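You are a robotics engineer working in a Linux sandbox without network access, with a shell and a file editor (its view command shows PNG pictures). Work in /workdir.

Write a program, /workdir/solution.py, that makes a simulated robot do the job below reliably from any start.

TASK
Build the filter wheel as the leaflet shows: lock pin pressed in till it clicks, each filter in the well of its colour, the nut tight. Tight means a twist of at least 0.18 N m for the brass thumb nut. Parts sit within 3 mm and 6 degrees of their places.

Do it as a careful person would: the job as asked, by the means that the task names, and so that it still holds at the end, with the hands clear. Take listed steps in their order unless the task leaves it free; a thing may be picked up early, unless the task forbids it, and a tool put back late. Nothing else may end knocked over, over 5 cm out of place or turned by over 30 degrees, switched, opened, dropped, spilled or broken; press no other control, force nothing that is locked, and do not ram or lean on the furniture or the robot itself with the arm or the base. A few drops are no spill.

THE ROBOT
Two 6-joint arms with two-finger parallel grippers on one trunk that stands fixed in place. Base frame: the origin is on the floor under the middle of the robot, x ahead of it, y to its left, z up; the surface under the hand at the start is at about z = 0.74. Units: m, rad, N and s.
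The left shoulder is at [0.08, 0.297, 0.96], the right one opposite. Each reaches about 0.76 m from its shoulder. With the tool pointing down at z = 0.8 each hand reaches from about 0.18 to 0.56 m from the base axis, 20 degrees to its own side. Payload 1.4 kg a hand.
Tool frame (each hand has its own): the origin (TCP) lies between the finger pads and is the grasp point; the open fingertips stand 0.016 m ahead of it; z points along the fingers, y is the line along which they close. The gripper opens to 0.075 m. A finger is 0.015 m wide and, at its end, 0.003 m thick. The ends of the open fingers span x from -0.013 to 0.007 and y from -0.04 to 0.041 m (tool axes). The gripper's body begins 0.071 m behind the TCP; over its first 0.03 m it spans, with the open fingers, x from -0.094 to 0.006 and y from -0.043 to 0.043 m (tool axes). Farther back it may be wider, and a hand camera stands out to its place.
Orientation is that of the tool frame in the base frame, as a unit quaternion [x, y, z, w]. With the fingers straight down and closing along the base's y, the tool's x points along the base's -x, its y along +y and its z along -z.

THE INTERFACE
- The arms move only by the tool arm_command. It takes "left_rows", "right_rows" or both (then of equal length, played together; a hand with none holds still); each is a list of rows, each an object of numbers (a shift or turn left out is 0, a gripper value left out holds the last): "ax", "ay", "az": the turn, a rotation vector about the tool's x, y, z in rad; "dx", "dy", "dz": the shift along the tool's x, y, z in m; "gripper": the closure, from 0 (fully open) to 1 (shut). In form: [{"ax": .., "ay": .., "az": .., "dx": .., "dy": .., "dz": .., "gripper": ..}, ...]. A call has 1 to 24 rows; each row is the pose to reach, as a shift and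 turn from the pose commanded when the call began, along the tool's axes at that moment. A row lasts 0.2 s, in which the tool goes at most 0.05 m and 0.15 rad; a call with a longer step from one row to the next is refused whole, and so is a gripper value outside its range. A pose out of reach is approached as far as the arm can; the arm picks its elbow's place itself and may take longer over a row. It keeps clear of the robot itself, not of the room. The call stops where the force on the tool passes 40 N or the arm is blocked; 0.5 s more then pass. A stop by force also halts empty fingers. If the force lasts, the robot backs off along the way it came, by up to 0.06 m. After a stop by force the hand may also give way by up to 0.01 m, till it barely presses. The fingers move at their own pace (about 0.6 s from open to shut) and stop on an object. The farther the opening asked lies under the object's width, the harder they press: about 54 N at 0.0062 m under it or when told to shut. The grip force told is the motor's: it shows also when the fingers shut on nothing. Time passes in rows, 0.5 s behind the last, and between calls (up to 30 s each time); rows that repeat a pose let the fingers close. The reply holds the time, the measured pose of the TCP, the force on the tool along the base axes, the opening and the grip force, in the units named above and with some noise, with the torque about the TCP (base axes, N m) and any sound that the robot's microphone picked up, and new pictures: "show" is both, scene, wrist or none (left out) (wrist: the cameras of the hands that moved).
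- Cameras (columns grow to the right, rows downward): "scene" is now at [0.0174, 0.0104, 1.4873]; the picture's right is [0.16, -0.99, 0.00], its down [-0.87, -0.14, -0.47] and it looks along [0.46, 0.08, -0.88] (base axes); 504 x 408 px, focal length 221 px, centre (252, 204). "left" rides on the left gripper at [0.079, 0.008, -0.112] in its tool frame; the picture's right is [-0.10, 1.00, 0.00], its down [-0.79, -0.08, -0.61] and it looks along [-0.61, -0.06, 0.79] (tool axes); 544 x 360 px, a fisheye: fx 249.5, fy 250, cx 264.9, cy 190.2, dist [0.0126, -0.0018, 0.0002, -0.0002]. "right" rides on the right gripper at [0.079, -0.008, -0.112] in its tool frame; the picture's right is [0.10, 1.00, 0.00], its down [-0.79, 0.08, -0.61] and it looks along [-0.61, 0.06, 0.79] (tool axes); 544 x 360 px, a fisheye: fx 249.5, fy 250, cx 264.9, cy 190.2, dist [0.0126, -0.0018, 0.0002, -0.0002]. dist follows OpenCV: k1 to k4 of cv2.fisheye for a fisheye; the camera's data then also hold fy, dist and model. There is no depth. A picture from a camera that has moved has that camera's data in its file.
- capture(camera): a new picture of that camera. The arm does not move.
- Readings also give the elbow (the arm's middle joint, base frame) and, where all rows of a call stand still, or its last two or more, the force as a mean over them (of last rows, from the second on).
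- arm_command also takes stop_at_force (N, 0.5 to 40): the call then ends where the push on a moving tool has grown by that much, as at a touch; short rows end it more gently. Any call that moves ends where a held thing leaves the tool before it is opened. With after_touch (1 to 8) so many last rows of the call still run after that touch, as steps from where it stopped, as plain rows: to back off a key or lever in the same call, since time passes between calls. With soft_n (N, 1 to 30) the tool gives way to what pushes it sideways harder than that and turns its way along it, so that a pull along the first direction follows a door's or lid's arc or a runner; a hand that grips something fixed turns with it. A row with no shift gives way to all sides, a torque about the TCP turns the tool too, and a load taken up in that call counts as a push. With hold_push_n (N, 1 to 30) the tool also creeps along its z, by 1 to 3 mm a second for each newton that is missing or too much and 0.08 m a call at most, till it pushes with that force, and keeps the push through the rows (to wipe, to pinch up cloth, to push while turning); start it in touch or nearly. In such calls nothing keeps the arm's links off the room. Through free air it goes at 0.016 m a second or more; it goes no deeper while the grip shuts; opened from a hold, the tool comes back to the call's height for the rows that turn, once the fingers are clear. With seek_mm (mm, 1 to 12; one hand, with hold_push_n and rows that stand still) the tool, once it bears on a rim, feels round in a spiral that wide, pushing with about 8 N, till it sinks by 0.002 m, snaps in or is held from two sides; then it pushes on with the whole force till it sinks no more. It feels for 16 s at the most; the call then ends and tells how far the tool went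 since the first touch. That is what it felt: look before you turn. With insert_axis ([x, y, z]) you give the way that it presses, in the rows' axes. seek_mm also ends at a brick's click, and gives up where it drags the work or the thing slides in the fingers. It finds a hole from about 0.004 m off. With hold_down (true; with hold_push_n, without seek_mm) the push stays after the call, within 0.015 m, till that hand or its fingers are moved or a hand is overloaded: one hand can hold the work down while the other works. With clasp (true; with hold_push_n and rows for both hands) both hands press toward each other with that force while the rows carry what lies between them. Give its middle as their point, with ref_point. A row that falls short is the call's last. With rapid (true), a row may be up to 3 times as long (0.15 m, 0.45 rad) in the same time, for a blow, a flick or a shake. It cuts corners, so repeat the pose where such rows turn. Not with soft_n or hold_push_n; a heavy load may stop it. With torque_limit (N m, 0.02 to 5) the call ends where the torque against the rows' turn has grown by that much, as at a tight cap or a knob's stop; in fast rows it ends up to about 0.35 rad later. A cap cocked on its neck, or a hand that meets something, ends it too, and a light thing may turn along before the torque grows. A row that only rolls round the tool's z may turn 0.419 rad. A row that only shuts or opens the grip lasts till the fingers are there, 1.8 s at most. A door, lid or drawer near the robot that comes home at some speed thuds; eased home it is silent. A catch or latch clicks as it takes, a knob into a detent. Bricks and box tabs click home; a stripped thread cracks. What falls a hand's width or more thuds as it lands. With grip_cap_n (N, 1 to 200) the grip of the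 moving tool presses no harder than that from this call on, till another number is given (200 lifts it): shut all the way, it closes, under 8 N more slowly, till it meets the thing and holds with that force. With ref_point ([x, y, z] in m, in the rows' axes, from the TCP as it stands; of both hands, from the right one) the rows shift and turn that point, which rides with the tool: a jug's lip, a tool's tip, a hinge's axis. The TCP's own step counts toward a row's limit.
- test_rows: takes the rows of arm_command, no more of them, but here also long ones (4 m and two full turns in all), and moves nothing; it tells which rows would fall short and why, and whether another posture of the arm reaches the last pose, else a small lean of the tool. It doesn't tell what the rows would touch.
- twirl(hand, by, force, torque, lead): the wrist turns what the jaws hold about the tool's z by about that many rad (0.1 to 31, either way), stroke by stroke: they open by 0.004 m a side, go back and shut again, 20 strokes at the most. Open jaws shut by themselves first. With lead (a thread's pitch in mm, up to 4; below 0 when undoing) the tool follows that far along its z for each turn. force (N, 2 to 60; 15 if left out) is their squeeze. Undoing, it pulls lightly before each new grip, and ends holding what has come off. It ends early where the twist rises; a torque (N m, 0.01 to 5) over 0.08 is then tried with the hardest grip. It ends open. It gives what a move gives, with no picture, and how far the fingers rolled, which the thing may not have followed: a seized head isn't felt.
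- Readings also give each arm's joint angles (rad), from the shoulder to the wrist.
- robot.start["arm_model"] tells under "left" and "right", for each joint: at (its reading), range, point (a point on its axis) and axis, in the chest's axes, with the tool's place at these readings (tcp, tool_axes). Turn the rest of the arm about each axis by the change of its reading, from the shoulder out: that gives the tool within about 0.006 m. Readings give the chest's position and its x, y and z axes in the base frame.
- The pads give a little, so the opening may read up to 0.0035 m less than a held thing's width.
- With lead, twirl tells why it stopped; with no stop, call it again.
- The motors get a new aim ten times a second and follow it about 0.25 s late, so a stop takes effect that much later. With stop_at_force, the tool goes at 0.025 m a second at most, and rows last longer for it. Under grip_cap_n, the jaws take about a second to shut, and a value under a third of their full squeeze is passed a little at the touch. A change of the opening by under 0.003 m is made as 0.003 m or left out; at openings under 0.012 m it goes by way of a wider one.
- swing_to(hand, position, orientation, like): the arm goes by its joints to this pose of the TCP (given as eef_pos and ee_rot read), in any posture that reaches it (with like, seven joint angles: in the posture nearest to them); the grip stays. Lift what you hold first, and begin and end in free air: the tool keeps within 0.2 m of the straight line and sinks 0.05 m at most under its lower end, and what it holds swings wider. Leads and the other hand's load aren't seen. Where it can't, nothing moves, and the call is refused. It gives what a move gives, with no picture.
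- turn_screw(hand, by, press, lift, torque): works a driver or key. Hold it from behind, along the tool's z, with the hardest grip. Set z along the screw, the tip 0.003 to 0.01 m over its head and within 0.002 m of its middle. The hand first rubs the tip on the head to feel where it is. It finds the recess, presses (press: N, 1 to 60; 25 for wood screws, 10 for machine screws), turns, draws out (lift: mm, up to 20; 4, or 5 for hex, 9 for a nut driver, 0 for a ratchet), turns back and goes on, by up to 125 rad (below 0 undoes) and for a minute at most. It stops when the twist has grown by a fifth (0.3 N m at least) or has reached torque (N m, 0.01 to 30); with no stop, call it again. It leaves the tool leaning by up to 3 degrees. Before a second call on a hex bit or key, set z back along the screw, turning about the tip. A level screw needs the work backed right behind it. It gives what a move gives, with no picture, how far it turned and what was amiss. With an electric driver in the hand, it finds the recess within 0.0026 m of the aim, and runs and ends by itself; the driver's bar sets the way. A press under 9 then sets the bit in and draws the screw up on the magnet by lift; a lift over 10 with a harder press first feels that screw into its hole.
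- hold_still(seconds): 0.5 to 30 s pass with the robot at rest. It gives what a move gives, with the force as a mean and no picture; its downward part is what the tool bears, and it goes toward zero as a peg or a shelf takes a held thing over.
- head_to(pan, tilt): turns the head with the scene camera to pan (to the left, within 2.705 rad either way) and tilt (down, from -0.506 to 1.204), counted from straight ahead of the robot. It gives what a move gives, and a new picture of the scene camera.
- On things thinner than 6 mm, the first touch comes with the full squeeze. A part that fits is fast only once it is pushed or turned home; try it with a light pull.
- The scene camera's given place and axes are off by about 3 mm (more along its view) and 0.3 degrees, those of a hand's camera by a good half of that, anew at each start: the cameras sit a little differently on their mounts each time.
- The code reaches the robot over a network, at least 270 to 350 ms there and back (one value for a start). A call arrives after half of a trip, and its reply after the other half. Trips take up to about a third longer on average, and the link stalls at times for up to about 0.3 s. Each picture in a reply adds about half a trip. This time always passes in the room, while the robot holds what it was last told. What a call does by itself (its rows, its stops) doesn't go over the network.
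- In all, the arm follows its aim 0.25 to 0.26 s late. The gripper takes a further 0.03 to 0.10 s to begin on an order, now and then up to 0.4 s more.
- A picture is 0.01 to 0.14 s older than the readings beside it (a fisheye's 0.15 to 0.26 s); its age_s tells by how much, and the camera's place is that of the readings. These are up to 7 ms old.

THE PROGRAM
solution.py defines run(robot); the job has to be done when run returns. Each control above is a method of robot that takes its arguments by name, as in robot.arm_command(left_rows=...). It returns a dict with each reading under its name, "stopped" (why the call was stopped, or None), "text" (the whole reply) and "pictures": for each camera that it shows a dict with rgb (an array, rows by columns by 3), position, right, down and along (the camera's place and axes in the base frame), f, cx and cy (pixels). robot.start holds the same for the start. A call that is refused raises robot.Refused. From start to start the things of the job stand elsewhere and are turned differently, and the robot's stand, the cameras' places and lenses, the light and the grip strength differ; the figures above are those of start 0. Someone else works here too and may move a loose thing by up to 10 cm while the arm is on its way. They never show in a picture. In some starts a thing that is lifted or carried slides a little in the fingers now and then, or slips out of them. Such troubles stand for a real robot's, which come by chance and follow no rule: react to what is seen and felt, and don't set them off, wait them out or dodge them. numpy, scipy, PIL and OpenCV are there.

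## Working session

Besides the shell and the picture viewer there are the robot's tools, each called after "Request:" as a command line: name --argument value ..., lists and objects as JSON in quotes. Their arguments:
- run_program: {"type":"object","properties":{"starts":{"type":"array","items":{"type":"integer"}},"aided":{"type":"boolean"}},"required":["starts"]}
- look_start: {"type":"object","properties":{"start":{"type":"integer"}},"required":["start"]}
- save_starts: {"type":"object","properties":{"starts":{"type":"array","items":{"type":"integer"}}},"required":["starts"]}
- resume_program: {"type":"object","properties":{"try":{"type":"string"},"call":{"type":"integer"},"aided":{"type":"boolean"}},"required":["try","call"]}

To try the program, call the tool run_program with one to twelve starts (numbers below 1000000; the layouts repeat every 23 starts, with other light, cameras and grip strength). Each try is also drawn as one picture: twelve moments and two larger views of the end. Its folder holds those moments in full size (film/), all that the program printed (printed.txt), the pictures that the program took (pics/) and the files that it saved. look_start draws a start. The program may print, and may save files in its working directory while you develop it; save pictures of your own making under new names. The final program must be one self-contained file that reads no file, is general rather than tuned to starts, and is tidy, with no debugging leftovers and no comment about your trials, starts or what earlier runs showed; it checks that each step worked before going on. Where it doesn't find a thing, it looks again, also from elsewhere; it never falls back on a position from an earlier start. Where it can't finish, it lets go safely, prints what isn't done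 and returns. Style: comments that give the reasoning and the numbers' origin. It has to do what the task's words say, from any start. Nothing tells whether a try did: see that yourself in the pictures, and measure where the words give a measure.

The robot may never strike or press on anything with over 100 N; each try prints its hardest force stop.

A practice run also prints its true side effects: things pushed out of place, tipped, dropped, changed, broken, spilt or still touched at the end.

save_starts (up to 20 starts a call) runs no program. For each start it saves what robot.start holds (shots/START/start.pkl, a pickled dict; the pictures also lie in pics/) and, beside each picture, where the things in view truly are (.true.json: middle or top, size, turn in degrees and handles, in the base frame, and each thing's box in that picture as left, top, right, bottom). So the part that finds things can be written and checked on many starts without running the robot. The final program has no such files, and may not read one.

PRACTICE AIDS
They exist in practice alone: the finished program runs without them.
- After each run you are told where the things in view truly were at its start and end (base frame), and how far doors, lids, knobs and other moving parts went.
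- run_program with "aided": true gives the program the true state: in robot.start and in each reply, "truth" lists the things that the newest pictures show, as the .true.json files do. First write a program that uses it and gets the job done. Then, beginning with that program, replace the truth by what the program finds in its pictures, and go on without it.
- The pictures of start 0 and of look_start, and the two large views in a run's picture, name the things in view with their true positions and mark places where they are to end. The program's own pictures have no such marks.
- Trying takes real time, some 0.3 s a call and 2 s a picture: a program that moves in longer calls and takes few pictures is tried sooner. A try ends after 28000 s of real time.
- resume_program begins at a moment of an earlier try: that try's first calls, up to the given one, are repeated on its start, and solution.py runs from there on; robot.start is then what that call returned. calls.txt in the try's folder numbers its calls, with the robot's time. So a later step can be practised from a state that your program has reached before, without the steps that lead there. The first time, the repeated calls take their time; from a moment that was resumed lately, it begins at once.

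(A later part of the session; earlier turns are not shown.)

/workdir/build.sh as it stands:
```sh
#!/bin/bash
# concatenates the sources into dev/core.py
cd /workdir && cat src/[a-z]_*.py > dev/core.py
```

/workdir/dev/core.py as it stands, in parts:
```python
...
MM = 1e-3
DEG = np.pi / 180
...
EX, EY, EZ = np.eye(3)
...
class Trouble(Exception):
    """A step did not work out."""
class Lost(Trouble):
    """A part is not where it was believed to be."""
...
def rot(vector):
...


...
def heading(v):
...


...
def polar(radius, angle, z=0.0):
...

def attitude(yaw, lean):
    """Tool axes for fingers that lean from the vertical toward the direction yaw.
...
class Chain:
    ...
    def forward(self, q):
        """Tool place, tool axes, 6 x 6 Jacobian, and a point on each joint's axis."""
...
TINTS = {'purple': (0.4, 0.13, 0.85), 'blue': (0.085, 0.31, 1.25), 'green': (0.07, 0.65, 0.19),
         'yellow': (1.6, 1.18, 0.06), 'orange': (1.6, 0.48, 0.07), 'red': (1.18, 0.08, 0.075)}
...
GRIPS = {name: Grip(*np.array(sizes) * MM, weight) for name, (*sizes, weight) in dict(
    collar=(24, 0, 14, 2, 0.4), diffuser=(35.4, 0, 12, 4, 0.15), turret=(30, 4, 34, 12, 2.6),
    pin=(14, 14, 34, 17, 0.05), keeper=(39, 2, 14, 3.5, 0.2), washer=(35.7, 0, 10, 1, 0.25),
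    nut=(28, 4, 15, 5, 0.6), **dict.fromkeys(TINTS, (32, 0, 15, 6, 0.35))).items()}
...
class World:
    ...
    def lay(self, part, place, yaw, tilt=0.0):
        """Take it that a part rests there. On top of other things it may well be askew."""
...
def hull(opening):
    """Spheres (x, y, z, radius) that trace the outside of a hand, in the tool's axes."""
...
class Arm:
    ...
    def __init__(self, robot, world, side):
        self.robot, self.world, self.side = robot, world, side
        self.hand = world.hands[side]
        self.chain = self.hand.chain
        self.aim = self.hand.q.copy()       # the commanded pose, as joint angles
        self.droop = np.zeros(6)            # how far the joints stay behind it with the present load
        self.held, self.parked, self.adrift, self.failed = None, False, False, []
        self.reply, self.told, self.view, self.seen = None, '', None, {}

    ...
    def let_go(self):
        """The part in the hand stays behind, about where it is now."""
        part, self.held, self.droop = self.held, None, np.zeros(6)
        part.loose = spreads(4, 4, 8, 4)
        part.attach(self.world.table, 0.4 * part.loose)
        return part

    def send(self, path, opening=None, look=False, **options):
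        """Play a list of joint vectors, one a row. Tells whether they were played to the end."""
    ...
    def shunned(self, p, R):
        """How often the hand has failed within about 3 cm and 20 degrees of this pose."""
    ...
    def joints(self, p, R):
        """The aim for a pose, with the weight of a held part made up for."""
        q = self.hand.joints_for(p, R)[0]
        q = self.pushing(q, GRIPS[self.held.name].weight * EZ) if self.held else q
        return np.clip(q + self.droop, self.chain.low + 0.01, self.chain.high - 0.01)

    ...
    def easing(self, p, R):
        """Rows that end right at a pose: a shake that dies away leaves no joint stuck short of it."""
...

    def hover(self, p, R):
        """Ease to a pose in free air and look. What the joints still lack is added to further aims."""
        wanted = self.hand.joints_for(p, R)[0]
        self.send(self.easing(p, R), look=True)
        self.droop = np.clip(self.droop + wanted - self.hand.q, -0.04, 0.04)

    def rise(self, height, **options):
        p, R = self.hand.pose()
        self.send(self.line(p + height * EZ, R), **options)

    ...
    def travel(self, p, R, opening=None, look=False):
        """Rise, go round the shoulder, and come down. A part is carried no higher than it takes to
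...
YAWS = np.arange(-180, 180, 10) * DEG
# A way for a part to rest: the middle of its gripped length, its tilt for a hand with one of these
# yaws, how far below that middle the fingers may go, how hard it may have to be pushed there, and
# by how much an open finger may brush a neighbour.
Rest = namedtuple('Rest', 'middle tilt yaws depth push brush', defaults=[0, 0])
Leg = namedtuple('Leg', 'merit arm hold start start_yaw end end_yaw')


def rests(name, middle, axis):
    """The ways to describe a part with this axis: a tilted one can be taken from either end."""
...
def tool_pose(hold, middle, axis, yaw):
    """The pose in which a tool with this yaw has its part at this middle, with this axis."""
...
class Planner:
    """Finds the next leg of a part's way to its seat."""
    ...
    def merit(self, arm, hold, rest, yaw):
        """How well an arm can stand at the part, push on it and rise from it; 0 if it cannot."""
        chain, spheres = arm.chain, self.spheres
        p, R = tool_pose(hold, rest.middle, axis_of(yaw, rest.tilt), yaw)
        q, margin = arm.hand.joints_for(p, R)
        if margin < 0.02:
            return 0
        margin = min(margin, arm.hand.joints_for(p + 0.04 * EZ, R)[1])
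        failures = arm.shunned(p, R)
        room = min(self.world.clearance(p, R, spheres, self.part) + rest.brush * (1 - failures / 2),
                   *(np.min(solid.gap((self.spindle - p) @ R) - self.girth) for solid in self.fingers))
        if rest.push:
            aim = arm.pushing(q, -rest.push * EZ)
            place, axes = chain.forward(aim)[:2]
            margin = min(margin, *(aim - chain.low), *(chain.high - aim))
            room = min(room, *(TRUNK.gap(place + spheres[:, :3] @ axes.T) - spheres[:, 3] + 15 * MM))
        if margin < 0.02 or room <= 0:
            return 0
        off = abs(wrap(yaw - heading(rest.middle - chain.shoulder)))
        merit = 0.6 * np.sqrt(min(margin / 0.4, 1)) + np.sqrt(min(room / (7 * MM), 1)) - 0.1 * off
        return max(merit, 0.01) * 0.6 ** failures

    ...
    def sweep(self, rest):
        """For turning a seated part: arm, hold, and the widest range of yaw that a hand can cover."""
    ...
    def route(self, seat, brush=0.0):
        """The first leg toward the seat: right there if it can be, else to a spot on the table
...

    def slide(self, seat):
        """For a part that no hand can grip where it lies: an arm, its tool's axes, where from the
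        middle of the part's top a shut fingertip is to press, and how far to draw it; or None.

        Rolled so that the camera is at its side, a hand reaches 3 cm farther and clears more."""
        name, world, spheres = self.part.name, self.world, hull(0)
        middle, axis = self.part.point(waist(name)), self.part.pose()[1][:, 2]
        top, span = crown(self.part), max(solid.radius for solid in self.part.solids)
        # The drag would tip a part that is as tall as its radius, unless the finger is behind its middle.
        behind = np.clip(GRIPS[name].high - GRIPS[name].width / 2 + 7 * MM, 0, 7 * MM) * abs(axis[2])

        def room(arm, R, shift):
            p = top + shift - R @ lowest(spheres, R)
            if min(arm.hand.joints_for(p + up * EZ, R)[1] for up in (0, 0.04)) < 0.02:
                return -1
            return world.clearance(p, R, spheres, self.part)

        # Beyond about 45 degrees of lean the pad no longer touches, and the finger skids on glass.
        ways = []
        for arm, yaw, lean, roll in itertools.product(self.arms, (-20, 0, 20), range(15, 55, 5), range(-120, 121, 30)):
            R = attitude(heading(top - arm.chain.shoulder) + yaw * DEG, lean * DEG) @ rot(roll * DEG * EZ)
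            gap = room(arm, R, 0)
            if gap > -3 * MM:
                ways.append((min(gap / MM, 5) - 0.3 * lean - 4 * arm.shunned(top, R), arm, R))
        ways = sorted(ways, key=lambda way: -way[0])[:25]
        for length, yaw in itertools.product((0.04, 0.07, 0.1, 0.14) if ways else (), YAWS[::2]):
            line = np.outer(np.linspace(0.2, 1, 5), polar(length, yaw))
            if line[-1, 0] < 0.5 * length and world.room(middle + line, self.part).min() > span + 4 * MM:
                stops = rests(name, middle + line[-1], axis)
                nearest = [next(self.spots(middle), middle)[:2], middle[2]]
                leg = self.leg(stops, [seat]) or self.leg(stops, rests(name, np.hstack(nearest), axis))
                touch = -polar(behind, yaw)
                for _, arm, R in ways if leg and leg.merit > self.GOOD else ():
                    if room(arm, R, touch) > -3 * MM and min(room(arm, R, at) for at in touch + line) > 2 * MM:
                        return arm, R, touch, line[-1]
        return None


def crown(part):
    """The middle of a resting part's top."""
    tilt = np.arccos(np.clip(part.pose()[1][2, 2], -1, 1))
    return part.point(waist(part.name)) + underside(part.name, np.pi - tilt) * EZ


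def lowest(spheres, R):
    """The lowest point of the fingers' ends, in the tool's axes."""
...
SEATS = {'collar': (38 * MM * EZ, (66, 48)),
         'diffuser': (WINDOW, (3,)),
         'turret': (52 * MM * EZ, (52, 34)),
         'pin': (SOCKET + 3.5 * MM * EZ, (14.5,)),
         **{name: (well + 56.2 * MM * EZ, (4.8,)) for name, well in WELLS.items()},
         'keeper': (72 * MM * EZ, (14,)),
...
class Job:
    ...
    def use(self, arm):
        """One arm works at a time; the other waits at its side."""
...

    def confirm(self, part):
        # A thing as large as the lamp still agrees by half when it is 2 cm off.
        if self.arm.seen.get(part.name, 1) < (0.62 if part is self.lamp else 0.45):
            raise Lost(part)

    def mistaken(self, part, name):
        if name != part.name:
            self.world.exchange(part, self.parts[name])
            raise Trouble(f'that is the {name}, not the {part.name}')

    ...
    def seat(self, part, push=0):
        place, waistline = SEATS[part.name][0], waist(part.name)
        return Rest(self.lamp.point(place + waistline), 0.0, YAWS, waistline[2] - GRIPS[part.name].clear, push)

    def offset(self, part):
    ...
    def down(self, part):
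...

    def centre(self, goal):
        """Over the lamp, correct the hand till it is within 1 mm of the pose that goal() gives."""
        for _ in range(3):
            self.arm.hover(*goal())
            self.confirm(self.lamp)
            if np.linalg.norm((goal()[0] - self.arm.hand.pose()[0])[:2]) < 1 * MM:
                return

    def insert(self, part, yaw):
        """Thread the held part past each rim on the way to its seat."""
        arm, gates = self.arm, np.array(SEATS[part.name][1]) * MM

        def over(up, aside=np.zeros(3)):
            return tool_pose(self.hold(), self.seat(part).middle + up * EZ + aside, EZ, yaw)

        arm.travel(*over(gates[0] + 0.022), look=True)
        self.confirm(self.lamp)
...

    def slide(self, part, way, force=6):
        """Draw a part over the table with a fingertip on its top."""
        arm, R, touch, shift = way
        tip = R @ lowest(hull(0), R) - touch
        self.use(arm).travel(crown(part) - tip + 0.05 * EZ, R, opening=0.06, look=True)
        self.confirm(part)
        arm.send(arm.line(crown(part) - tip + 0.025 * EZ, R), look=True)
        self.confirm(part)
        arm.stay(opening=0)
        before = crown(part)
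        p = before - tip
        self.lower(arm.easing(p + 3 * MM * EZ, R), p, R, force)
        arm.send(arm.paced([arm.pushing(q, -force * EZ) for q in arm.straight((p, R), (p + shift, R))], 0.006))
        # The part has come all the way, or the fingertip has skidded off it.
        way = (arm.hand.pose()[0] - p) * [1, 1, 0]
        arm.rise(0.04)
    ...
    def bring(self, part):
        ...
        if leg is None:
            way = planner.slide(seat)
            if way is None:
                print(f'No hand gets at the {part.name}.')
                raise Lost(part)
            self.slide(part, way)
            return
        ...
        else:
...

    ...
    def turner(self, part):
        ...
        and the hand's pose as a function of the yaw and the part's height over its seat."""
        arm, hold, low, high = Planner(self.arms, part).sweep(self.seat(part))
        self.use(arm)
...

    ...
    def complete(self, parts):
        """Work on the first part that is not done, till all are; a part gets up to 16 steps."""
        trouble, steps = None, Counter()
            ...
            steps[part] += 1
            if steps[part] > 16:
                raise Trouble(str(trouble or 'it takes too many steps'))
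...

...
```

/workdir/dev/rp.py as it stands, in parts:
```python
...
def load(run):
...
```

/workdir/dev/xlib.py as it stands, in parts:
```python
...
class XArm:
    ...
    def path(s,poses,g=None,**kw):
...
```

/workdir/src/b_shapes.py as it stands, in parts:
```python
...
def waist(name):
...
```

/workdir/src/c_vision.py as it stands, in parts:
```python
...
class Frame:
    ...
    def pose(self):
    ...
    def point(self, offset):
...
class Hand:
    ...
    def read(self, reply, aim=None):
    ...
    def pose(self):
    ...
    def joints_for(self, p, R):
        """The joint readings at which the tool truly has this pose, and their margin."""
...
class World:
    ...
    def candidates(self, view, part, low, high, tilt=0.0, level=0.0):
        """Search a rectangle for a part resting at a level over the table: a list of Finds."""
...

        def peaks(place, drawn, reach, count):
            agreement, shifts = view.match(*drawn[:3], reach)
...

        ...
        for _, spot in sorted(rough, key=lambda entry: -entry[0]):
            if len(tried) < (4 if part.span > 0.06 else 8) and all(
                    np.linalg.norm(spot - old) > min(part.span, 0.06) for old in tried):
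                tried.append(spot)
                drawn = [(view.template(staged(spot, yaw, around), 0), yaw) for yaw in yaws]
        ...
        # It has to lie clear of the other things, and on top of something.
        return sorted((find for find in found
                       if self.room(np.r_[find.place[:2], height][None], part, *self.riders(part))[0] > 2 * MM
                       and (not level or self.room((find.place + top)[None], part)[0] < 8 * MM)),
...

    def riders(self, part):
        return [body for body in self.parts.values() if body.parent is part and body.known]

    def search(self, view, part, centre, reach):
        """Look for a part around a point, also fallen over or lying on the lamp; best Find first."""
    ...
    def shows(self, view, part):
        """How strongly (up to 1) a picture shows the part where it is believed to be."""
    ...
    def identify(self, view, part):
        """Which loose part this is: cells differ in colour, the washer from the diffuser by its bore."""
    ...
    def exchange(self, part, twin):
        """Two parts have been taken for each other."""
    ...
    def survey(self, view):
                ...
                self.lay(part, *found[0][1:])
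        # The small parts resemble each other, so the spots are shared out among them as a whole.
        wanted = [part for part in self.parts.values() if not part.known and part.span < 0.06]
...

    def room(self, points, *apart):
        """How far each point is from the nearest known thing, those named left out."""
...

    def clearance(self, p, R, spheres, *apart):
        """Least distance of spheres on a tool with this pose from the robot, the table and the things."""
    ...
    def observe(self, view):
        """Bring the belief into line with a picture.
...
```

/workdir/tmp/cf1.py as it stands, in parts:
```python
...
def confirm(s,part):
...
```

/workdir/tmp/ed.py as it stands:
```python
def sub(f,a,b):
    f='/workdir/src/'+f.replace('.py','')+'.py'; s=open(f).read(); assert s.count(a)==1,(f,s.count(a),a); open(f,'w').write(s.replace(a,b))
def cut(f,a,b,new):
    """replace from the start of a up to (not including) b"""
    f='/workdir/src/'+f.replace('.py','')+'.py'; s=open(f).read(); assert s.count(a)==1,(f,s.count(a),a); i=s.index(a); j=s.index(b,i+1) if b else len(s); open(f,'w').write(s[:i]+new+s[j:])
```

View /workdir/tmp/a.png

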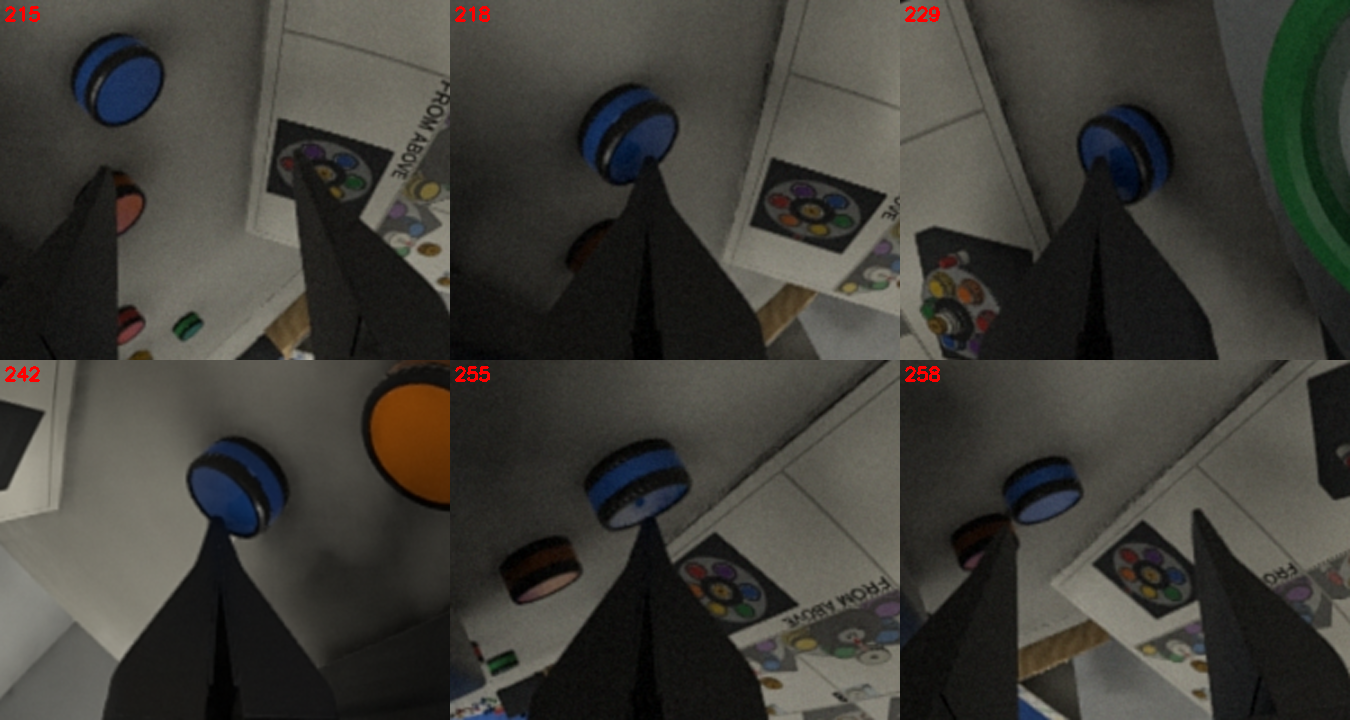

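```bash
cd /workdir; grep -h "confirm .* lamp" runs/03[589]_*/log.txt | awk '{print $4}' | sort | uniq -c | head; python3 - <<'E'
import sys; sys.path.insert(0,'/workdir/tmp')
from ed import *
# droop in space
sub('d_arm',"self.droop = np.zeros(6)            # how far the joints stay behind it with the present load","self.droop = np.zeros(3)            # how far the tool stays behind it with the present load")
sub('d_arm',"self.held, None, np.zeros(6)\n","self.held, None, np.zeros(3)\n")
sub('d_arm',"        q = self.hand.joints_for(p, R)[0]\n        q = self.pushing","        q = self.hand.joints_for(p + self.droop, R)[0]\n        q = self.pushing")
sub('d_arm',"np.clip(q + self.droop, ","np.clip(q, ")
cut('d_arm',"    def hover(self","    def rise(self",'''    def hover(self, p, R):
        """Ease to a pose in free air and look. Most of what the tool lacks is added to further aims."""
        wanted = self.chain.forward(self.hand.joints_for(p, R)[0])[0]
        self.send(self.easing(p, R), look=True)
        self.droop += 0.8 * (wanted - self.chain.forward(self.hand.q)[0])
        self.droop = np.clip(self.droop, -8 * MM, 8 * MM)

''')
cut('f_job',"    def centre(self","    def insert(self",'''    def centre(self, goal):
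        """Over the lamp, correct the hand till it is within 1 mm of the pose that goal() gives."""
        for _ in range(3):
            self.arm.hover(*goal())
            self.confirm(self.lamp)
            miss = np.linalg.norm((goal()[0] - self.arm.hand.pose()[0])[:2])
            if miss < 1 * MM:
                return
        if miss > 4 * MM:
            self.arm.failed.append(goal())
            raise Trouble(f'the {self.arm.held.name} does not come over its seat')

''')
# reach on the way in
sub('e_plan',"""# yaws, how far below that middle the fingers may go, how hard it may have to be pushed there, and
# by how much an open finger may brush a neighbour.
Rest = namedtuple('Rest', 'middle tilt yaws depth push brush', defaults=[0, 0])""","""# yaws, how far below that middle the fingers may go, how hard it may have to be pushed there, from
# how high it has to come down, and by how much an open finger may brush a neighbour.
Rest = namedtuple('Rest', 'middle tilt yaws depth push lift brush', defaults=[0, 0.04, 0])""")
sub('e_plan',"        margin = min(margin, arm.hand.joints_for(p + 0.04 * EZ, R)[1])\n        failures","        margin = min(margin, arm.hand.joints_for(p + rest.lift * EZ, R)[1])\n        failures")
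sub('f_job',"""        place, waistline = SEATS[part.name][0], waist(part.name)
        return Rest(self.lamp.point(place + waistline), 0.0, YAWS, waistline[2] - GRIPS[part.name].clear, push)
""","""        (place, gates), waistline = SEATS[part.name], waist(part.name)
        depth, lift = waistline[2] - GRIPS[part.name].clear, max(gates[0] + 15, 40) * MM
        return Rest(self.lamp.point(place + waistline), 0.0, YAWS, depth, push, lift)
""")
sub('f_job',"Planner(self.arms, part).sweep(self.seat(part))","Planner(self.arms, part).sweep(self.seat(part)._replace(lift=0.04))")
# confirm
cut('f_job',"    def confirm(self","    def mistaken(",'''    def confirm(self, part):
        """The last picture has to bear out a part's place. A small part scores 0.5 or more where
        it is; the lamp may be out of view, and still agrees by half when it is 2 cm off."""
        arm = self.arm
        if arm.seen.get('lamp', 1) < 0.58 if part is self.lamp else self.world.shows(arm.view, part) < 0.35:
            raise Lost(part)

''')
# survey
sub('c_vision',"""            if len(tried) < (4 if part.span > 0.06 else 8) and all(
                    np.linalg.norm(spot - old) > min(part.span, 0.06) for old in tried):
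""","""            fresh = all(np.linalg.norm(spot - old) > min(part.span, 0.06) for old in tried)
            if len(tried) < (4 if part.span > 0.06 else 8) and fresh and free(spot) > 0:
""")
sub('c_vision',"""        def peaks(place, drawn, reach, count):""","""        def free(place):
            return self.room(np.r_[place[:2], height][None], part, *self.riders(part))[0]

        def peaks(place, drawn, reach, count):""")
cut('c_vision',"        return sorted((find for find in found\n","    def riders(","""        return sorted((find for find in found if free(find.place) > 2 * MM
                       and (not level or self.room((find.place + top)[None], part)[0] < 8 * MM)),
                      key=lambda find: -find.score)

""")
cut('c_vision',"        # The small parts resemble each other","    def room(self",'''        # The pin is the least striking: it is looked for once the others' spots are taken.
        small = [part for part in self.parts.values() if not part.known and part.span < 0.06]
        self.share_out(view, [part for part in small if part.name != 'pin'], low, high)
        self.share_out(view, [part for part in small if not part.known], low, high)
        self.observe(view)
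        for part in small:
            if part.known and part.name in TINTS:
                self.exchange(part, self.parts[self.identify(view, part)])

    def share_out(self, view, wanted, low, high):
        """The small parts resemble each other, so the spots found are assigned to them as a whole."""
        spots, offers = [], {}
        for i, part in enumerate(wanted):
            for find in self.candidates(view, part, low, high, 90 * DEG * (part.name == 'pin')):
                if find.score > 0.45:
                    near = [j for j, spot in enumerate(spots) if np.linalg.norm(spot - find.place) < 16 * MM]
                    spots += [] if near else [find.place]
                    offers.setdefault((i, near[0] if near else len(spots) - 1), find)
        worth = np.zeros((len(wanted), len(spots)))
        for pair, find in offers.items():
            worth[pair] = find.score ** 3
        for pair in zip(*linear_sum_assignment(-worth)):
            if pair in offers:
                self.lay(wanted[pair[0]], *offers[pair][1:])

''')
# push or drag
cut('e_plan',"    def slide(self","def crown(",'''    def slide(self, seat):
        """A Slide by which a shut fingertip shifts a part that no hand can grip, or None.

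        Rolled so that the camera is at its side, a hand reaches 3 cm farther and clears more."""
        name, world, spheres = self.part.name, self.world, hull(0)
        middle, axis = self.part.point(waist(name)), self.part.pose()[1][:, 2]
        top, span = crown(self.part), max(solid.radius for solid in self.part.solids)
        spot = np.r_[next(self.spots(middle), middle)[:2], middle[2]]

        def room(arm, R, at, *apart):
            p = top + at - R @ lowest(spheres, R)
            if min(arm.hand.joints_for(p + up * EZ, R)[1] for up in (0, 0.04)) < 0.02:
                return -1
            return world.clearance(p, R, spheres, *apart)

        def helps(shift):
            if world.room(middle + np.outer(np.linspace(0.2, 1, 5), shift), self.part).min() < span + 4 * MM:
                return False
            stops = rests(name, middle + shift, axis)
            leg = self.leg(stops, [seat]) or self.leg(stops, rests(name, spot, axis))
            return leg and leg.merit > self.GOOD

        def shove(arm, R, length, yaw):
            """From behind, along the table. After 4 cm a round part would veer off the fingertip."""
            touch = polar(-span - 8 * MM, yaw, world.table.pose()[0][2] - top[2])
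            shift = polar(min(length, 0.04) + 8 * MM, yaw)
            line = touch + 4 * MM * EZ + np.outer(np.linspace(0, 1, 5), shift)
            if room(arm, R, line[0]) > 3 * MM and all(room(arm, R, at, self.part) > 3 * MM for at in line[::-1]):
                return Slide(arm, R, touch, shift, 1.5) if arm.shunned(top, R) < 1.5 else None
            return None

        def drag(arm, R, length, yaw):
            """By friction on the top; behind the middle, or a part as tall as its radius would tip."""
            behind = np.clip(GRIPS[name].high - GRIPS[name].width / 2 + 7 * MM, 0, 7 * MM) * abs(axis[2])
            line = [polar(share * length - behind, yaw) for share in np.linspace(0, 1, 6)]
            if all(room(arm, R, at, self.part) > (2 * MM if k else -3 * MM) for k, at in enumerate(line)):
                return Slide(arm, R, line[0], line[-1] - line[0], 6)
            return None

        # The more upright the finger, the better its pad holds.
        ways = []
        for arm, yaw, lean, roll in itertools.product(self.arms, (-20, 0, 20), range(15, 60, 5), range(-120, 121, 30)):
            R = attitude(heading(top - arm.chain.shoulder) + yaw * DEG, lean * DEG) @ rot(roll * DEG * EZ)
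            gap = room(arm, R, 0, self.part)
            if gap > -3 * MM:
                ways.append((min(gap / MM, 5) - 0.3 * lean - 4 * arm.shunned(top, R), arm, R))
        ways.sort(key=lambda way: -way[0])
        for length in (0.04, 0.07, 0.1, 0.14) if ways else ():
            yaws = [yaw for yaw in YAWS[::2] if np.cos(yaw) < 0.5 and helps(polar(length, yaw))]
            for means, (_, arm, R), yaw in itertools.product((shove, drag), ways[:80], yaws):
                found = means(arm, R, length, yaw)
                if found:
                    return found
        return None


''')
sub('e_plan',"""Leg = namedtuple('Leg', 'merit arm hold start start_yaw end end_yaw')
""","""Leg = namedtuple('Leg', 'merit arm hold start start_yaw end end_yaw')
# The tool's axes; where the fingertip comes down, from the part's top; its way; how hard it bears down.
Slide = namedtuple('Slide', 'arm R touch shift force')
""")
sub('f_job','''    def slide(self, part, way, force=6):
        """Draw a part over the table with a fingertip on its top."""
        arm, R, touch, shift = way
        tip = R @ lowest(hull(0), R) - touch
        self.use(arm).travel(crown(part) - tip + 0.05 * EZ, R, opening=0.06, look=True)
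        self.confirm(part)
        arm.send(arm.line(crown(part) - tip + 0.025 * EZ, R), look=True)
''','''    def slide(self, part, plan):
        """Shift a part over the table with the shut fingers' tip."""
        arm, R, touch, shift, force = plan
        tip = R @ lowest(hull(0), R) - touch
        self.use(arm).travel(crown(part) - tip + (0.05 - touch[2]) * EZ, R, opening=0.06, look=True)
        self.confirm(part)
        arm.send(arm.line(crown(part) - tip + (0.025 - touch[2]) * EZ, R), look=True)
''')
sub('f_job',"""            way = planner.slide(seat)
            if way is None:""","""            plan = planner.slide(seat)
            if plan is None:""")
sub('f_job',"self.slide(part, way)","self.slide(part, plan)")
sub('f_job',"a part gets up to 16 steps","a part gets up to 20 steps")
sub('f_job',"steps[part] > 16","steps[part] > 20")
E
./build.sh; cat > tmp/e13.py <<'E'
import sys; sys.path.insert(0,'/workdir/dev')
from rp import *
np.set_printoptions(precision=3)
def show(job,name):
    part=job.parts[name]; seat=job.seat(part); t=time.time(); P=Planner(job.arms,part); leg=P.route(seat) or P.route(seat,.0025)
    if leg is None:
        w=P.slide(seat); print(' none; slide',w and (w[0].side,'lean %.0f'%np.degrees(np.arccos(-w[1][2,2])),w[1][:,2],w[1][:,0],w[2:]),'%.0fs'%(time.time()-t)); return
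    p,R=tool_pose(leg.hold,leg.start.middle,EZ,leg.start_yaw); print(' ',leg.arm.side,'%.2f'%leg.merit,'lean %.0f'%np.degrees(np.arccos(-R[2,2])),leg.end is seat)
import re
for run,n in(('039_start37','blue'),('038_start14','blue'),('039_start26','washer'),('038_start3','washer'),('039_start37','collar')):
    ck=int(re.search(r'STEP %s #(\d+)'%n,open('/workdir/runs/%s/log.txt'%run).read())[1])
    job,T=pickle.load(open('/workdir/runs/%s/ck%d.pkl'%(run,ck),'rb'))
    for a in job.arms: a.droop=np.zeros(3)
    print(run,n,end=''); show(job,n)
E
OMP_NUM_THREADS=1 python3 tmp/e13.py
```

```text
      2 0.63
      1 0.64
      2 0.66
      3 0.67
      1 0.68
      3 0.69
      4 0.70
039_start37 blue none; slide ('left', 'lean 45', array([ 0.489, -0.511, -0.707]), array([ 0.381,  0.854, -0.354]), (array([-0.001, -0.006,  0.   ]), array([0.007, 0.039, 0.   ]), 6)) 9s
038_start14 blue none; slide ('left', 'lean 45', array([ 0.493, -0.507, -0.707]), array([ 0.374,  0.857, -0.354]), (array([-0.001, -0.006,  0.   ]), array([0.007, 0.039, 0.   ]), 6)) 9s
039_start26 washer none; slide ('right', 'lean 50', array([ 0.757, -0.115, -0.643]), array([ 0.15 ,  0.989, -0.   ]), (array([-0., -0.,  0.]), array([-0.04, -0.  ,  0.  ]), 6)) 8s
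038_start3 washer none; slide ('right', 'lean 50', array([ 0.758, -0.112, -0.643]), array([ 0.147,  0.989, -0.   ]), (array([-0., -0.,  0.]), array([-0.04, -0.  ,  0.  ]), 6)) 8s
039_start37 collar  left 1.78 lean 30 True
```

```bash
cd /workdir; cat > tmp/e14.py <<'E'
import sys; sys.path.insert(0,'/workdir/dev')
from rp import *
np.set_printoptions(precision=3)
job,T=pickle.load(open('/workdir/runs/039_start37/ck211.pkl','rb'))
for a in job.arms: a.droop=np.zeros(3)
if len(sys.argv)>1:
    for n in('green','yellow','orange','red'): job.fix(job.parts[n])
part=job.parts['blue']; seat=job.seat(part); P=Planner(job.arms,part); W=job.world
mid=part.point(waist('blue')); top=crown(part); print(mid,'leaflet',W.parts['leaflet'].pose()[0],'lamp',job.lamp.pose()[0])
sp=hull(0)
def room(arm,R,at,*apart):
    p=top+at-R@lowest(sp,R)
    m=min(arm.hand.joints_for(p+up*EZ,R)[1] for up in(0,.04))
    return -1 if m<.02 else W.clearance(p,R,sp,*apart)
for L in(.02,.03,.04):
  for yaw in YAWS[::2]:
    sh=polar(L,yaw); free=W.room(mid+np.outer(np.linspace(.2,1,5),sh),part).min()-.016
    if free<.002: continue
    leg=P.leg(rests('blue',mid+sh,EZ),[seat])
    if not leg: continue
    best=(-9,)
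    for arm,y,lean,roll in itertools.product(job.arms,(-40,-20,0,20,40),range(40,65,5),range(-120,121,30)):
        R=attitude(heading(top-arm.chain.shoulder)+y*DEG,lean*DEG)@rot(roll*DEG*EZ)
        touch=polar(-.024,yaw,W.table.pose()[0][2]-top[2]+.008); r=room(arm,R,touch)
        if r>0: r=min(r,room(arm,R,touch+polar(L+.008,yaw),part))
        best=max(best,(round(r*1e3,1),arm.side,y,lean,roll))
    print(L,round(yaw/DEG),'free %.0f'%(free*1e3),leg.arm.side,'%.2f'%leg.merit,best)
E
OMP_NUM_THREADS=1 python3 tmp/e14.py > tmp/o1.txt & OMP_NUM_THREADS=1 python3 tmp/e14.py 1 > tmp/o2.txt; wait; cat tmp/o1.txt; echo; cat tmp/o2.txt
```

```text
[0.662 0.003 0.746] leaflet [ 0.739 -0.029  0.738] lamp [ 0.501 -0.006  0.738]
0.02 -180 free 31 left 0.55 (np.float64(-0.1), 'left', -40, 60, 60)
0.02 100 free 53 left 0.74 (np.float64(5.8), 'right', 0, 40, 90)
0.02 120 free 47 left 1.15 (np.float64(-0.2), 'right', 40, 50, -60)
0.02 140 free 39 left 1.11 (np.float64(-0.4), 'right', 20, 50, -60)
0.02 160 free 37 left 0.63 (np.float64(-0.2), 'right', 20, 50, -60)
0.03 -120 free 8 right 0.73 (np.float64(-0.1), 'left', -40, 55, 60)
0.03 -100 free 10 right 0.75 (np.float64(2.2), 'left', 0, 45, -90)
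0.03 80 free 58 left 1.14 (np.float64(-0.2), 'right', 0, 45, 90)
0.03 100 free 52 left 1.31 (np.float64(-0.3), 'right', -20, 40, 90)
0.03 120 free 42 left 1.35 (np.float64(-0.2), 'right', 40, 50, -60)
0.03 140 free 34 left 0.87 (np.float64(-0.4), 'right', 20, 50, -60)
0.03 160 free 29 left 0.65 (np.float64(-0.2), 'right', 20, 50, -60)
0.04 -100 free 2 right 1.35 (np.float64(-0.3), 'left', -20, 45, 60)
0.04 -80 free 14 right 0.73 (np.float64(1.4), 'left', 0, 45, -90)
0.04 80 free 58 left 1.38 (np.float64(-1.2), 'right', 0, 45, 90)
0.04 100 free 50 left 1.57 (np.float64(-0.3), 'right', -20, 40, 90)
0.04 120 free 37 left 1.39 (np.float64(-0.2), 'right', 40, 50, -60)

[0.662 0.003 0.746] leaflet [ 0.739 -0.029  0.738] lamp [ 0.501 -0.006  0.738]
0.02 -180 free 37 left 0.55 (np.float64(-0.1), 'left', -40, 60, 60)
0.02 100 free 53 left 0.74 (np.float64(5.8), 'right', 0, 40, 90)
0.02 120 free 47 left 1.15 (np.float64(-0.4), 'right', 0, 45, 90)
0.02 140 free 41 left 1.11 (np.float64(-1.0), 'right', 40, 60, -60)
0.02 160 free 38 left 0.63 (np.float64(-0.2), 'right', 20, 50, -60)
0.03 -120 free 42 right 0.73 (np.float64(-0.1), 'left', -40, 55, 60)
0.03 -100 free 52 right 0.75 (np.float64(1.5), 'left', 0, 45, -90)
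0.03 80 free 58 left 1.14 (np.float64(-0.2), 'right', 0, 45, 90)
0.03 100 free 52 left 1.31 (np.float64(-0.3), 'right', -20, 40, 90)
0.03 120 free 42 left 1.35 (np.float64(-0.4), 'right', 0, 45, -60)
0.03 140 free 34 left 0.87 (np.float64(-1.0), 'right', 40, 60, -60)
0.03 160 free 29 left 0.65 (np.float64(-0.2), 'right', 20, 50, -60)
0.04 -120 free 37 right 1.21 (np.float64(-0.1), 'left', -40, 55, 60)
0.04 -100 free 50 right 1.35 (np.float64(-0.6), 'left', -20, 45, 60)
0.04 -80 free 44 right 0.73 (np.float64(1.4), 'left', 0, 45, -90)
0.04 80 free 58 left 1.38 (np.float64(-0.7), 'right', 20, 45, -60)
0.04 100 free 50 left 1.57 (np.float64(-0.3), 'right', -20, 40, 90)
0.04 120 free 37 left 1.39 (np.float64(-0.4), 'right', 0, 45, -60)
```

```bash
cd /workdir && ./build.sh && wc -l src/*.py dev/core.py && cat solution.py | head -20 && ls runs | tail -12
```

```text
   171 src/a_geom.py
   216 src/b_shapes.py
   683 src/c_vision.py
   205 src/d_arm.py
   239 src/e_plan.py
   597 src/f_job.py
  2111 dev/core.py
  4222 total
import sys; sys.path.insert(0,'/workdir/dev')
from dj import *
def run(robot): go(robot)
038_start3
038_start4
038_start5
038_start9
039_start23
039_start24
039_start25
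039_start26
039_start29
039_start30
039_start31
039_start37
```

```bash
cd /workdir && cat src/e_plan.py
```

```text
# ---------------------------------------------------------------- choosing a grip
#
# Every part is round, and the jaws close across its axis. So a part keeps its slant to the
# fingers while it is carried: to tilt it, the hand leans differently at the two ends of the way.

PLAY = 5 * MM       # between each open finger and the part
TIPS = np.array([[6.6, 0, 16.8], [-6.9, 0, 13.8]]) * MM     # the corners of a finger's end
# Over the bare table the gripper's rack allows about -38 degrees, and the camera 50.
LEANS = np.array([-46, -43, -40, -37, -34, -30, -25, -12, 0, 10, 20, 30, 40, 44, 47, 50, 53, 56, 60]) * DEG
YAWS = np.arange(-180, 180, 10) * DEG

# A way for a part to rest: the middle of its gripped length, its tilt for a hand with one of these
# yaws, how far below that middle the fingers may go, how hard it may have to be pushed there, from
# how high it has to come down, and by how much an open finger may brush a neighbour.
Rest = namedtuple('Rest', 'middle tilt yaws depth push lift brush', defaults=[0, 0.04, 0])
Leg = namedtuple('Leg', 'merit arm hold start start_yaw end end_yaw')
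# The tool's axes; where the fingertip comes down, from the part's top; its way; how hard it bears down.
Slide = namedtuple('Slide', 'arm R touch shift force')


def rests(name, middle, axis):
    """The ways to describe a part with this axis: a tilted one can be taken from either end."""
    tilt = np.arccos(np.clip(axis[2], -1, 1))
    if np.sin(tilt) < 0.2:
        ways = [(np.pi * (axis[2] < 0), YAWS)]
    else:
        ways = [(tilt, [heading(-axis)]), (-tilt, [heading(axis)])]
    depth = underside(name, ways[0][0]) - (max(GRIPS[name].clear, 1.5 * MM) if tilt < 1 else 1.5 * MM)
    return [Rest(middle, tilt, yaws, depth) for tilt, yaws in ways]


def hold_for(name, slant, *ends):
    """The part's middle and axis in the tool's axes, where the pads overlap it most."""
    R, grip = attitude(0, slant), GRIPS[name]
    ahead, up = np.meshgrid(np.arange(-25, 25, 0.5), np.arange(-25, 25, 0.5))
    places = np.c_[ahead.ravel(), 0 * up.ravel(), up.ravel()] * MM
    for end in ends:
        vertical = rot(end.tilt * EY) @ EZ
        places = places[places @ vertical + np.min(TIPS @ R.T @ vertical) > -end.depth - 1e-6]
    touch = np.outer(np.linspace(-0.5, 0.5, 9), (grip.high - grip.low) * EZ)
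    x, _, z = np.moveaxis((touch - places[:, None]) @ R / MM, 2, 0)
    inside = np.minimum.reduce([6.6 - x, 15 + 0.217 * x - 0.976 * z, 14.4 + 0.745 * x - 0.667 * z, (z + 20) / 2])
    return -places[np.argmax(np.tanh(inside / 4).sum(1))] @ R, EZ @ R


def tool_pose(hold, middle, axis, yaw):
    """The pose in which a tool with this yaw has its part at this middle, with this axis."""
    def triad(first, across):
        normal = unit(np.cross(first, across))
        return np.array([first, normal, np.cross(first, normal)])

    R = triad(axis, polar(1, yaw + np.pi / 2)).T @ triad(hold[1], EY)
    return middle - R @ hold[0], R


class Planner:
    """Finds the next leg of a part's way to its seat."""

    GOOD = 1.2      # merit of a leg with some room and some reach to spare at both ends

    def __init__(self, arms, part):
        self.arms, self.part, self.world = arms, part, arms[0].world
        width = GRIPS[part.name].width
        self.spheres, self.holds, self.stances = hull(width + 2 * PLAY), {}, {}
        # The spindle is thin enough to pass between those spheres, so it is tested the other way round.
        self.fingers = hand_shape(width)[:4] + hand_shape(width + 2 * PLAY)[:4]
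        heights = np.arange(44, 105, 6) * MM
        self.spindle = np.array([self.world.parts['lamp'].point(height * EZ) for height in heights])
        self.girth = np.where(heights < 88 * MM, 5, 3) * MM

    def merit(self, arm, hold, rest, yaw):
        """How well an arm can stand at the part, push on it and rise from it; 0 if it cannot."""
        chain, spheres = arm.chain, self.spheres
        p, R = tool_pose(hold, rest.middle, axis_of(yaw, rest.tilt), yaw)
        q, margin = arm.hand.joints_for(p, R)
        if margin < 0.02:
            return 0
        margin = min(margin, arm.hand.joints_for(p + rest.lift * EZ, R)[1])
        failures = arm.shunned(p, R)
        room = min(self.world.clearance(p, R, spheres, self.part) + rest.brush * (1 - failures / 2),
                   *(np.min(solid.gap((self.spindle - p) @ R) - self.girth) for solid in self.fingers))
        if rest.push:
            aim = arm.pushing(q, -rest.push * EZ)
            place, axes = chain.forward(aim)[:2]
            margin = min(margin, *(aim - chain.low), *(chain.high - aim))
            room = min(room, *(TRUNK.gap(place + spheres[:, :3] @ axes.T) - spheres[:, 3] + 15 * MM))
        if margin < 0.02 or room <= 0:
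            return 0
        off = abs(wrap(yaw - heading(rest.middle - chain.shoulder)))
        merit = 0.6 * np.sqrt(min(margin / 0.4, 1)) + np.sqrt(min(room / (7 * MM), 1)) - 0.1 * off
        return max(merit, 0.01) * 0.6 ** failures

    def stance(self, arm, hold, rest):
        """(merit, yaw) of the best way to stand at a rest, or None."""
        key = arm.side, *hold[0], *hold[1], *rest.middle, rest.tilt, rest.brush, *rest.yaws
        if key not in self.stances:
            self.stances[key] = max((self.merit(arm, hold, rest, yaw), yaw) for yaw in rest.yaws)
        return self.stances[key] if self.stances[key][0] else None

    def leg(self, starts, ends, upright=0.5):
        """The best way to carry the part in one grip, or None. Each rad of lean costs so much merit."""
        options = []
        for arm, start, end, lean in itertools.product(self.arms, starts, ends, LEANS):
            last = wrap(lean - start.tilt + end.tilt)
            if LEANS[0] - 1e-6 < last < LEANS[-1] + 1e-6:
                key = lean, start.tilt, end.tilt, start.depth, end.depth
                if key not in self.holds:
                    self.holds[key] = hold_for(self.part.name, lean - start.tilt, start, end)
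                hold = self.holds[key]
                here = self.stance(arm, hold, start)
                there = here and self.stance(arm, hold, end)
                if there:
                    merit = here[0] + there[0] - upright * (abs(lean) + abs(last))
                    options.append(Leg(merit, arm, hold, start, here[1], end, there[1]))
        return max(options, key=lambda leg: leg.merit, default=None)

    def sweep(self, rest):
        """For turning a seated part: arm, hold, and the widest range of yaw that a hand can cover."""
        options = []
        for arm, lean in itertools.product(self.arms, np.arange(0, 41, 10) * DEG):
            hold = hold_for(self.part.name, lean, rest)
            yaws = heading(rest.middle - arm.chain.shoulder) + np.arange(-120, 121, 5) * DEG
            for good, run in itertools.groupby(yaws, lambda yaw: self.merit(arm, hold, rest, yaw) > 0.7):
                run = list(run)
                if good and len(run) > 4:
                    options.append((run[-1] - run[0] - 2 * lean, arm, hold, run[0], run[-1]))
        if not options:
            raise Trouble('no hand can turn the ' + self.part.name)
        return max(options, key=lambda option: option[0])[1:]

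    def spots(self, near):
        """Free places on the table, those that both arms reach with ease first."""
        span = max(solid.radius for solid in self.part.solids)
        edge, top = self.world.parts['floor'].pose()[0][0], self.world.table.pose()[0][2]
        grid = np.array([(x, y, top + 5 * MM) for x in np.arange(edge + span + 0.03, 0.6, 0.02)
                         for y in np.arange(-0.3, 0.55, 0.02)])
        room = np.array([self.world.room(point[None], self.part)[0] for point in grid]) - span
        cost = 0.3 * np.linalg.norm(grid - near, axis=1) + grid[:, 0] - 4 * np.minimum(room, 0.045)
        chosen = []
        for point in grid[room > 0.022][np.argsort(cost[room > 0.022])]:
            if all(np.linalg.norm(point - old) > 0.06 for old in chosen):
                chosen.append(point)
                yield point - 5 * MM * EZ

    def route(self, seat, brush=0.0):
        """The first leg toward the seat: right there if it can be, else to a spot on the table
        where the other arm or another grip can take over."""
        name, axis = self.part.name, self.part.pose()[1][:, 2]
        starts = [rest._replace(brush=brush) for rest in rests(name, self.part.point(waist(name)), axis)]
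        direct = self.leg(starts, [seat])
        if direct and direct.merit > self.GOOD:
            return direct
        axes = [] if name == 'pin' else [EZ] if axis[2] > -0.5 else [-EZ]
        if name == 'pin' or axis[2] < 0.5:
            axes += [polar(1, yaw) for yaw in YAWS[::2]]
        options = [(direct.merit + 0.3, direct)] if direct else []
        for spot in itertools.islice(self.spots((starts[0].middle + seat.middle) / 2), 12):
            for way in axes:
                stops = rests(name, spot + underside(name, np.arccos(way[2])) * EZ, way)
                first = self.leg(starts, stops)
                second = first and self.leg(stops, [seat])
                if second:
                    options.append((min(first.merit, second.merit), first))
                elif first:     # no further from there yet, but nearer the robot or more upright
                    gain = way[2] - axis[2] + 4 * (starts[0].middle[0] - spot[0])
                    options += [(gain + 0.1 * first.merit - 10, first)] if gain > 0.3 else []
            if options and max(option[0] for option in options) > self.GOOD + 0.3:
                break
        return max(options, key=lambda option: option[0], default=(0, None))[1]

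    def slide(self, seat):
        """A Slide by which a shut fingertip shifts a part that no hand can grip, or None.

        Rolled so that the camera is at its side, a hand reaches 3 cm farther and clears more."""
        name, world, spheres = self.part.name, self.world, hull(0)
        middle, axis = self.part.point(waist(name)), self.part.pose()[1][:, 2]
        top, span = crown(self.part), max(solid.radius for solid in self.part.solids)
        spot = np.r_[next(self.spots(middle), middle)[:2], middle[2]]

        def room(arm, R, at, *apart):
            p = top + at - R @ lowest(spheres, R)
            if min(arm.hand.joints_for(p + up * EZ, R)[1] for up in (0, 0.04)) < 0.02:
                return -1
            return world.clearance(p, R, spheres, *apart)

        def helps(shift):
            if world.room(middle + np.outer(np.linspace(0.2, 1, 5), shift), self.part).min() < span + 4 * MM:
                return False
            stops = rests(name, middle + shift, axis)
            leg = self.leg(stops, [seat]) or self.leg(stops, rests(name, spot, axis))
            return leg and leg.merit > self.GOOD

        def shove(arm, R, length, yaw):
            """From behind, along the table. After 4 cm a round part would veer off the fingertip."""
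            touch = polar(-span - 8 * MM, yaw, world.table.pose()[0][2] - top[2])
            shift = polar(min(length, 0.04) + 8 * MM, yaw)
            line = touch + 4 * MM * EZ + np.outer(np.linspace(0, 1, 5), shift)
            if room(arm, R, line[0]) > 3 * MM and all(room(arm, R, at, self.part) > 3 * MM for at in line[::-1]):
                return Slide(arm, R, touch, shift, 1.5) if arm.shunned(top, R) < 1.5 else None
            return None

        def drag(arm, R, length, yaw):
            """By friction on the top; behind the middle, or a part as tall as its radius would tip."""
            behind = np.clip(GRIPS[name].high - GRIPS[name].width / 2 + 7 * MM, 0, 7 * MM) * abs(axis[2])
            line = [polar(share * length - behind, yaw) for share in np.linspace(0, 1, 6)]
            if all(room(arm, R, at, self.part) > (2 * MM if k else -3 * MM) for k, at in enumerate(line)):
                return Slide(arm, R, line[0], line[-1] - line[0], 6)
            return None

        # The more upright the finger, the better its pad holds.
        ways = []
        for arm, yaw, lean, roll in itertools.product(self.arms, (-20, 0, 20), range(15, 60, 5), range(-120, 121, 30)):
            R = attitude(heading(top - arm.chain.shoulder) + yaw * DEG, lean * DEG) @ rot(roll * DEG * EZ)
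            gap = room(arm, R, 0, self.part)
            if gap > -3 * MM:
                ways.append((min(gap / MM, 5) - 0.3 * lean - 4 * arm.shunned(top, R), arm, R))
        ways.sort(key=lambda way: -way[0])
        for length in (0.04, 0.07, 0.1, 0.14) if ways else ():
            yaws = [yaw for yaw in YAWS[::2] if np.cos(yaw) < 0.5 and helps(polar(length, yaw))]
            for means, (_, arm, R), yaw in itertools.product((shove, drag), ways[:80], yaws):
                found = means(arm, R, length, yaw)
                if found:
                    return found
        return None


def crown(part):
    """The middle of a resting part's top."""
    tilt = np.arccos(np.clip(part.pose()[1][2, 2], -1, 1))
    return part.point(waist(part.name)) + underside(part.name, np.pi - tilt) * EZ


def lowest(spheres, R):
    """The lowest point of the fingers' ends, in the tool's axes."""
    ends = spheres[spheres[:, 2] > 13 * MM, :3]
    heights = ends @ R[2]
    return ends[heights < heights.min() + 0.5 * MM].mean(0)
```

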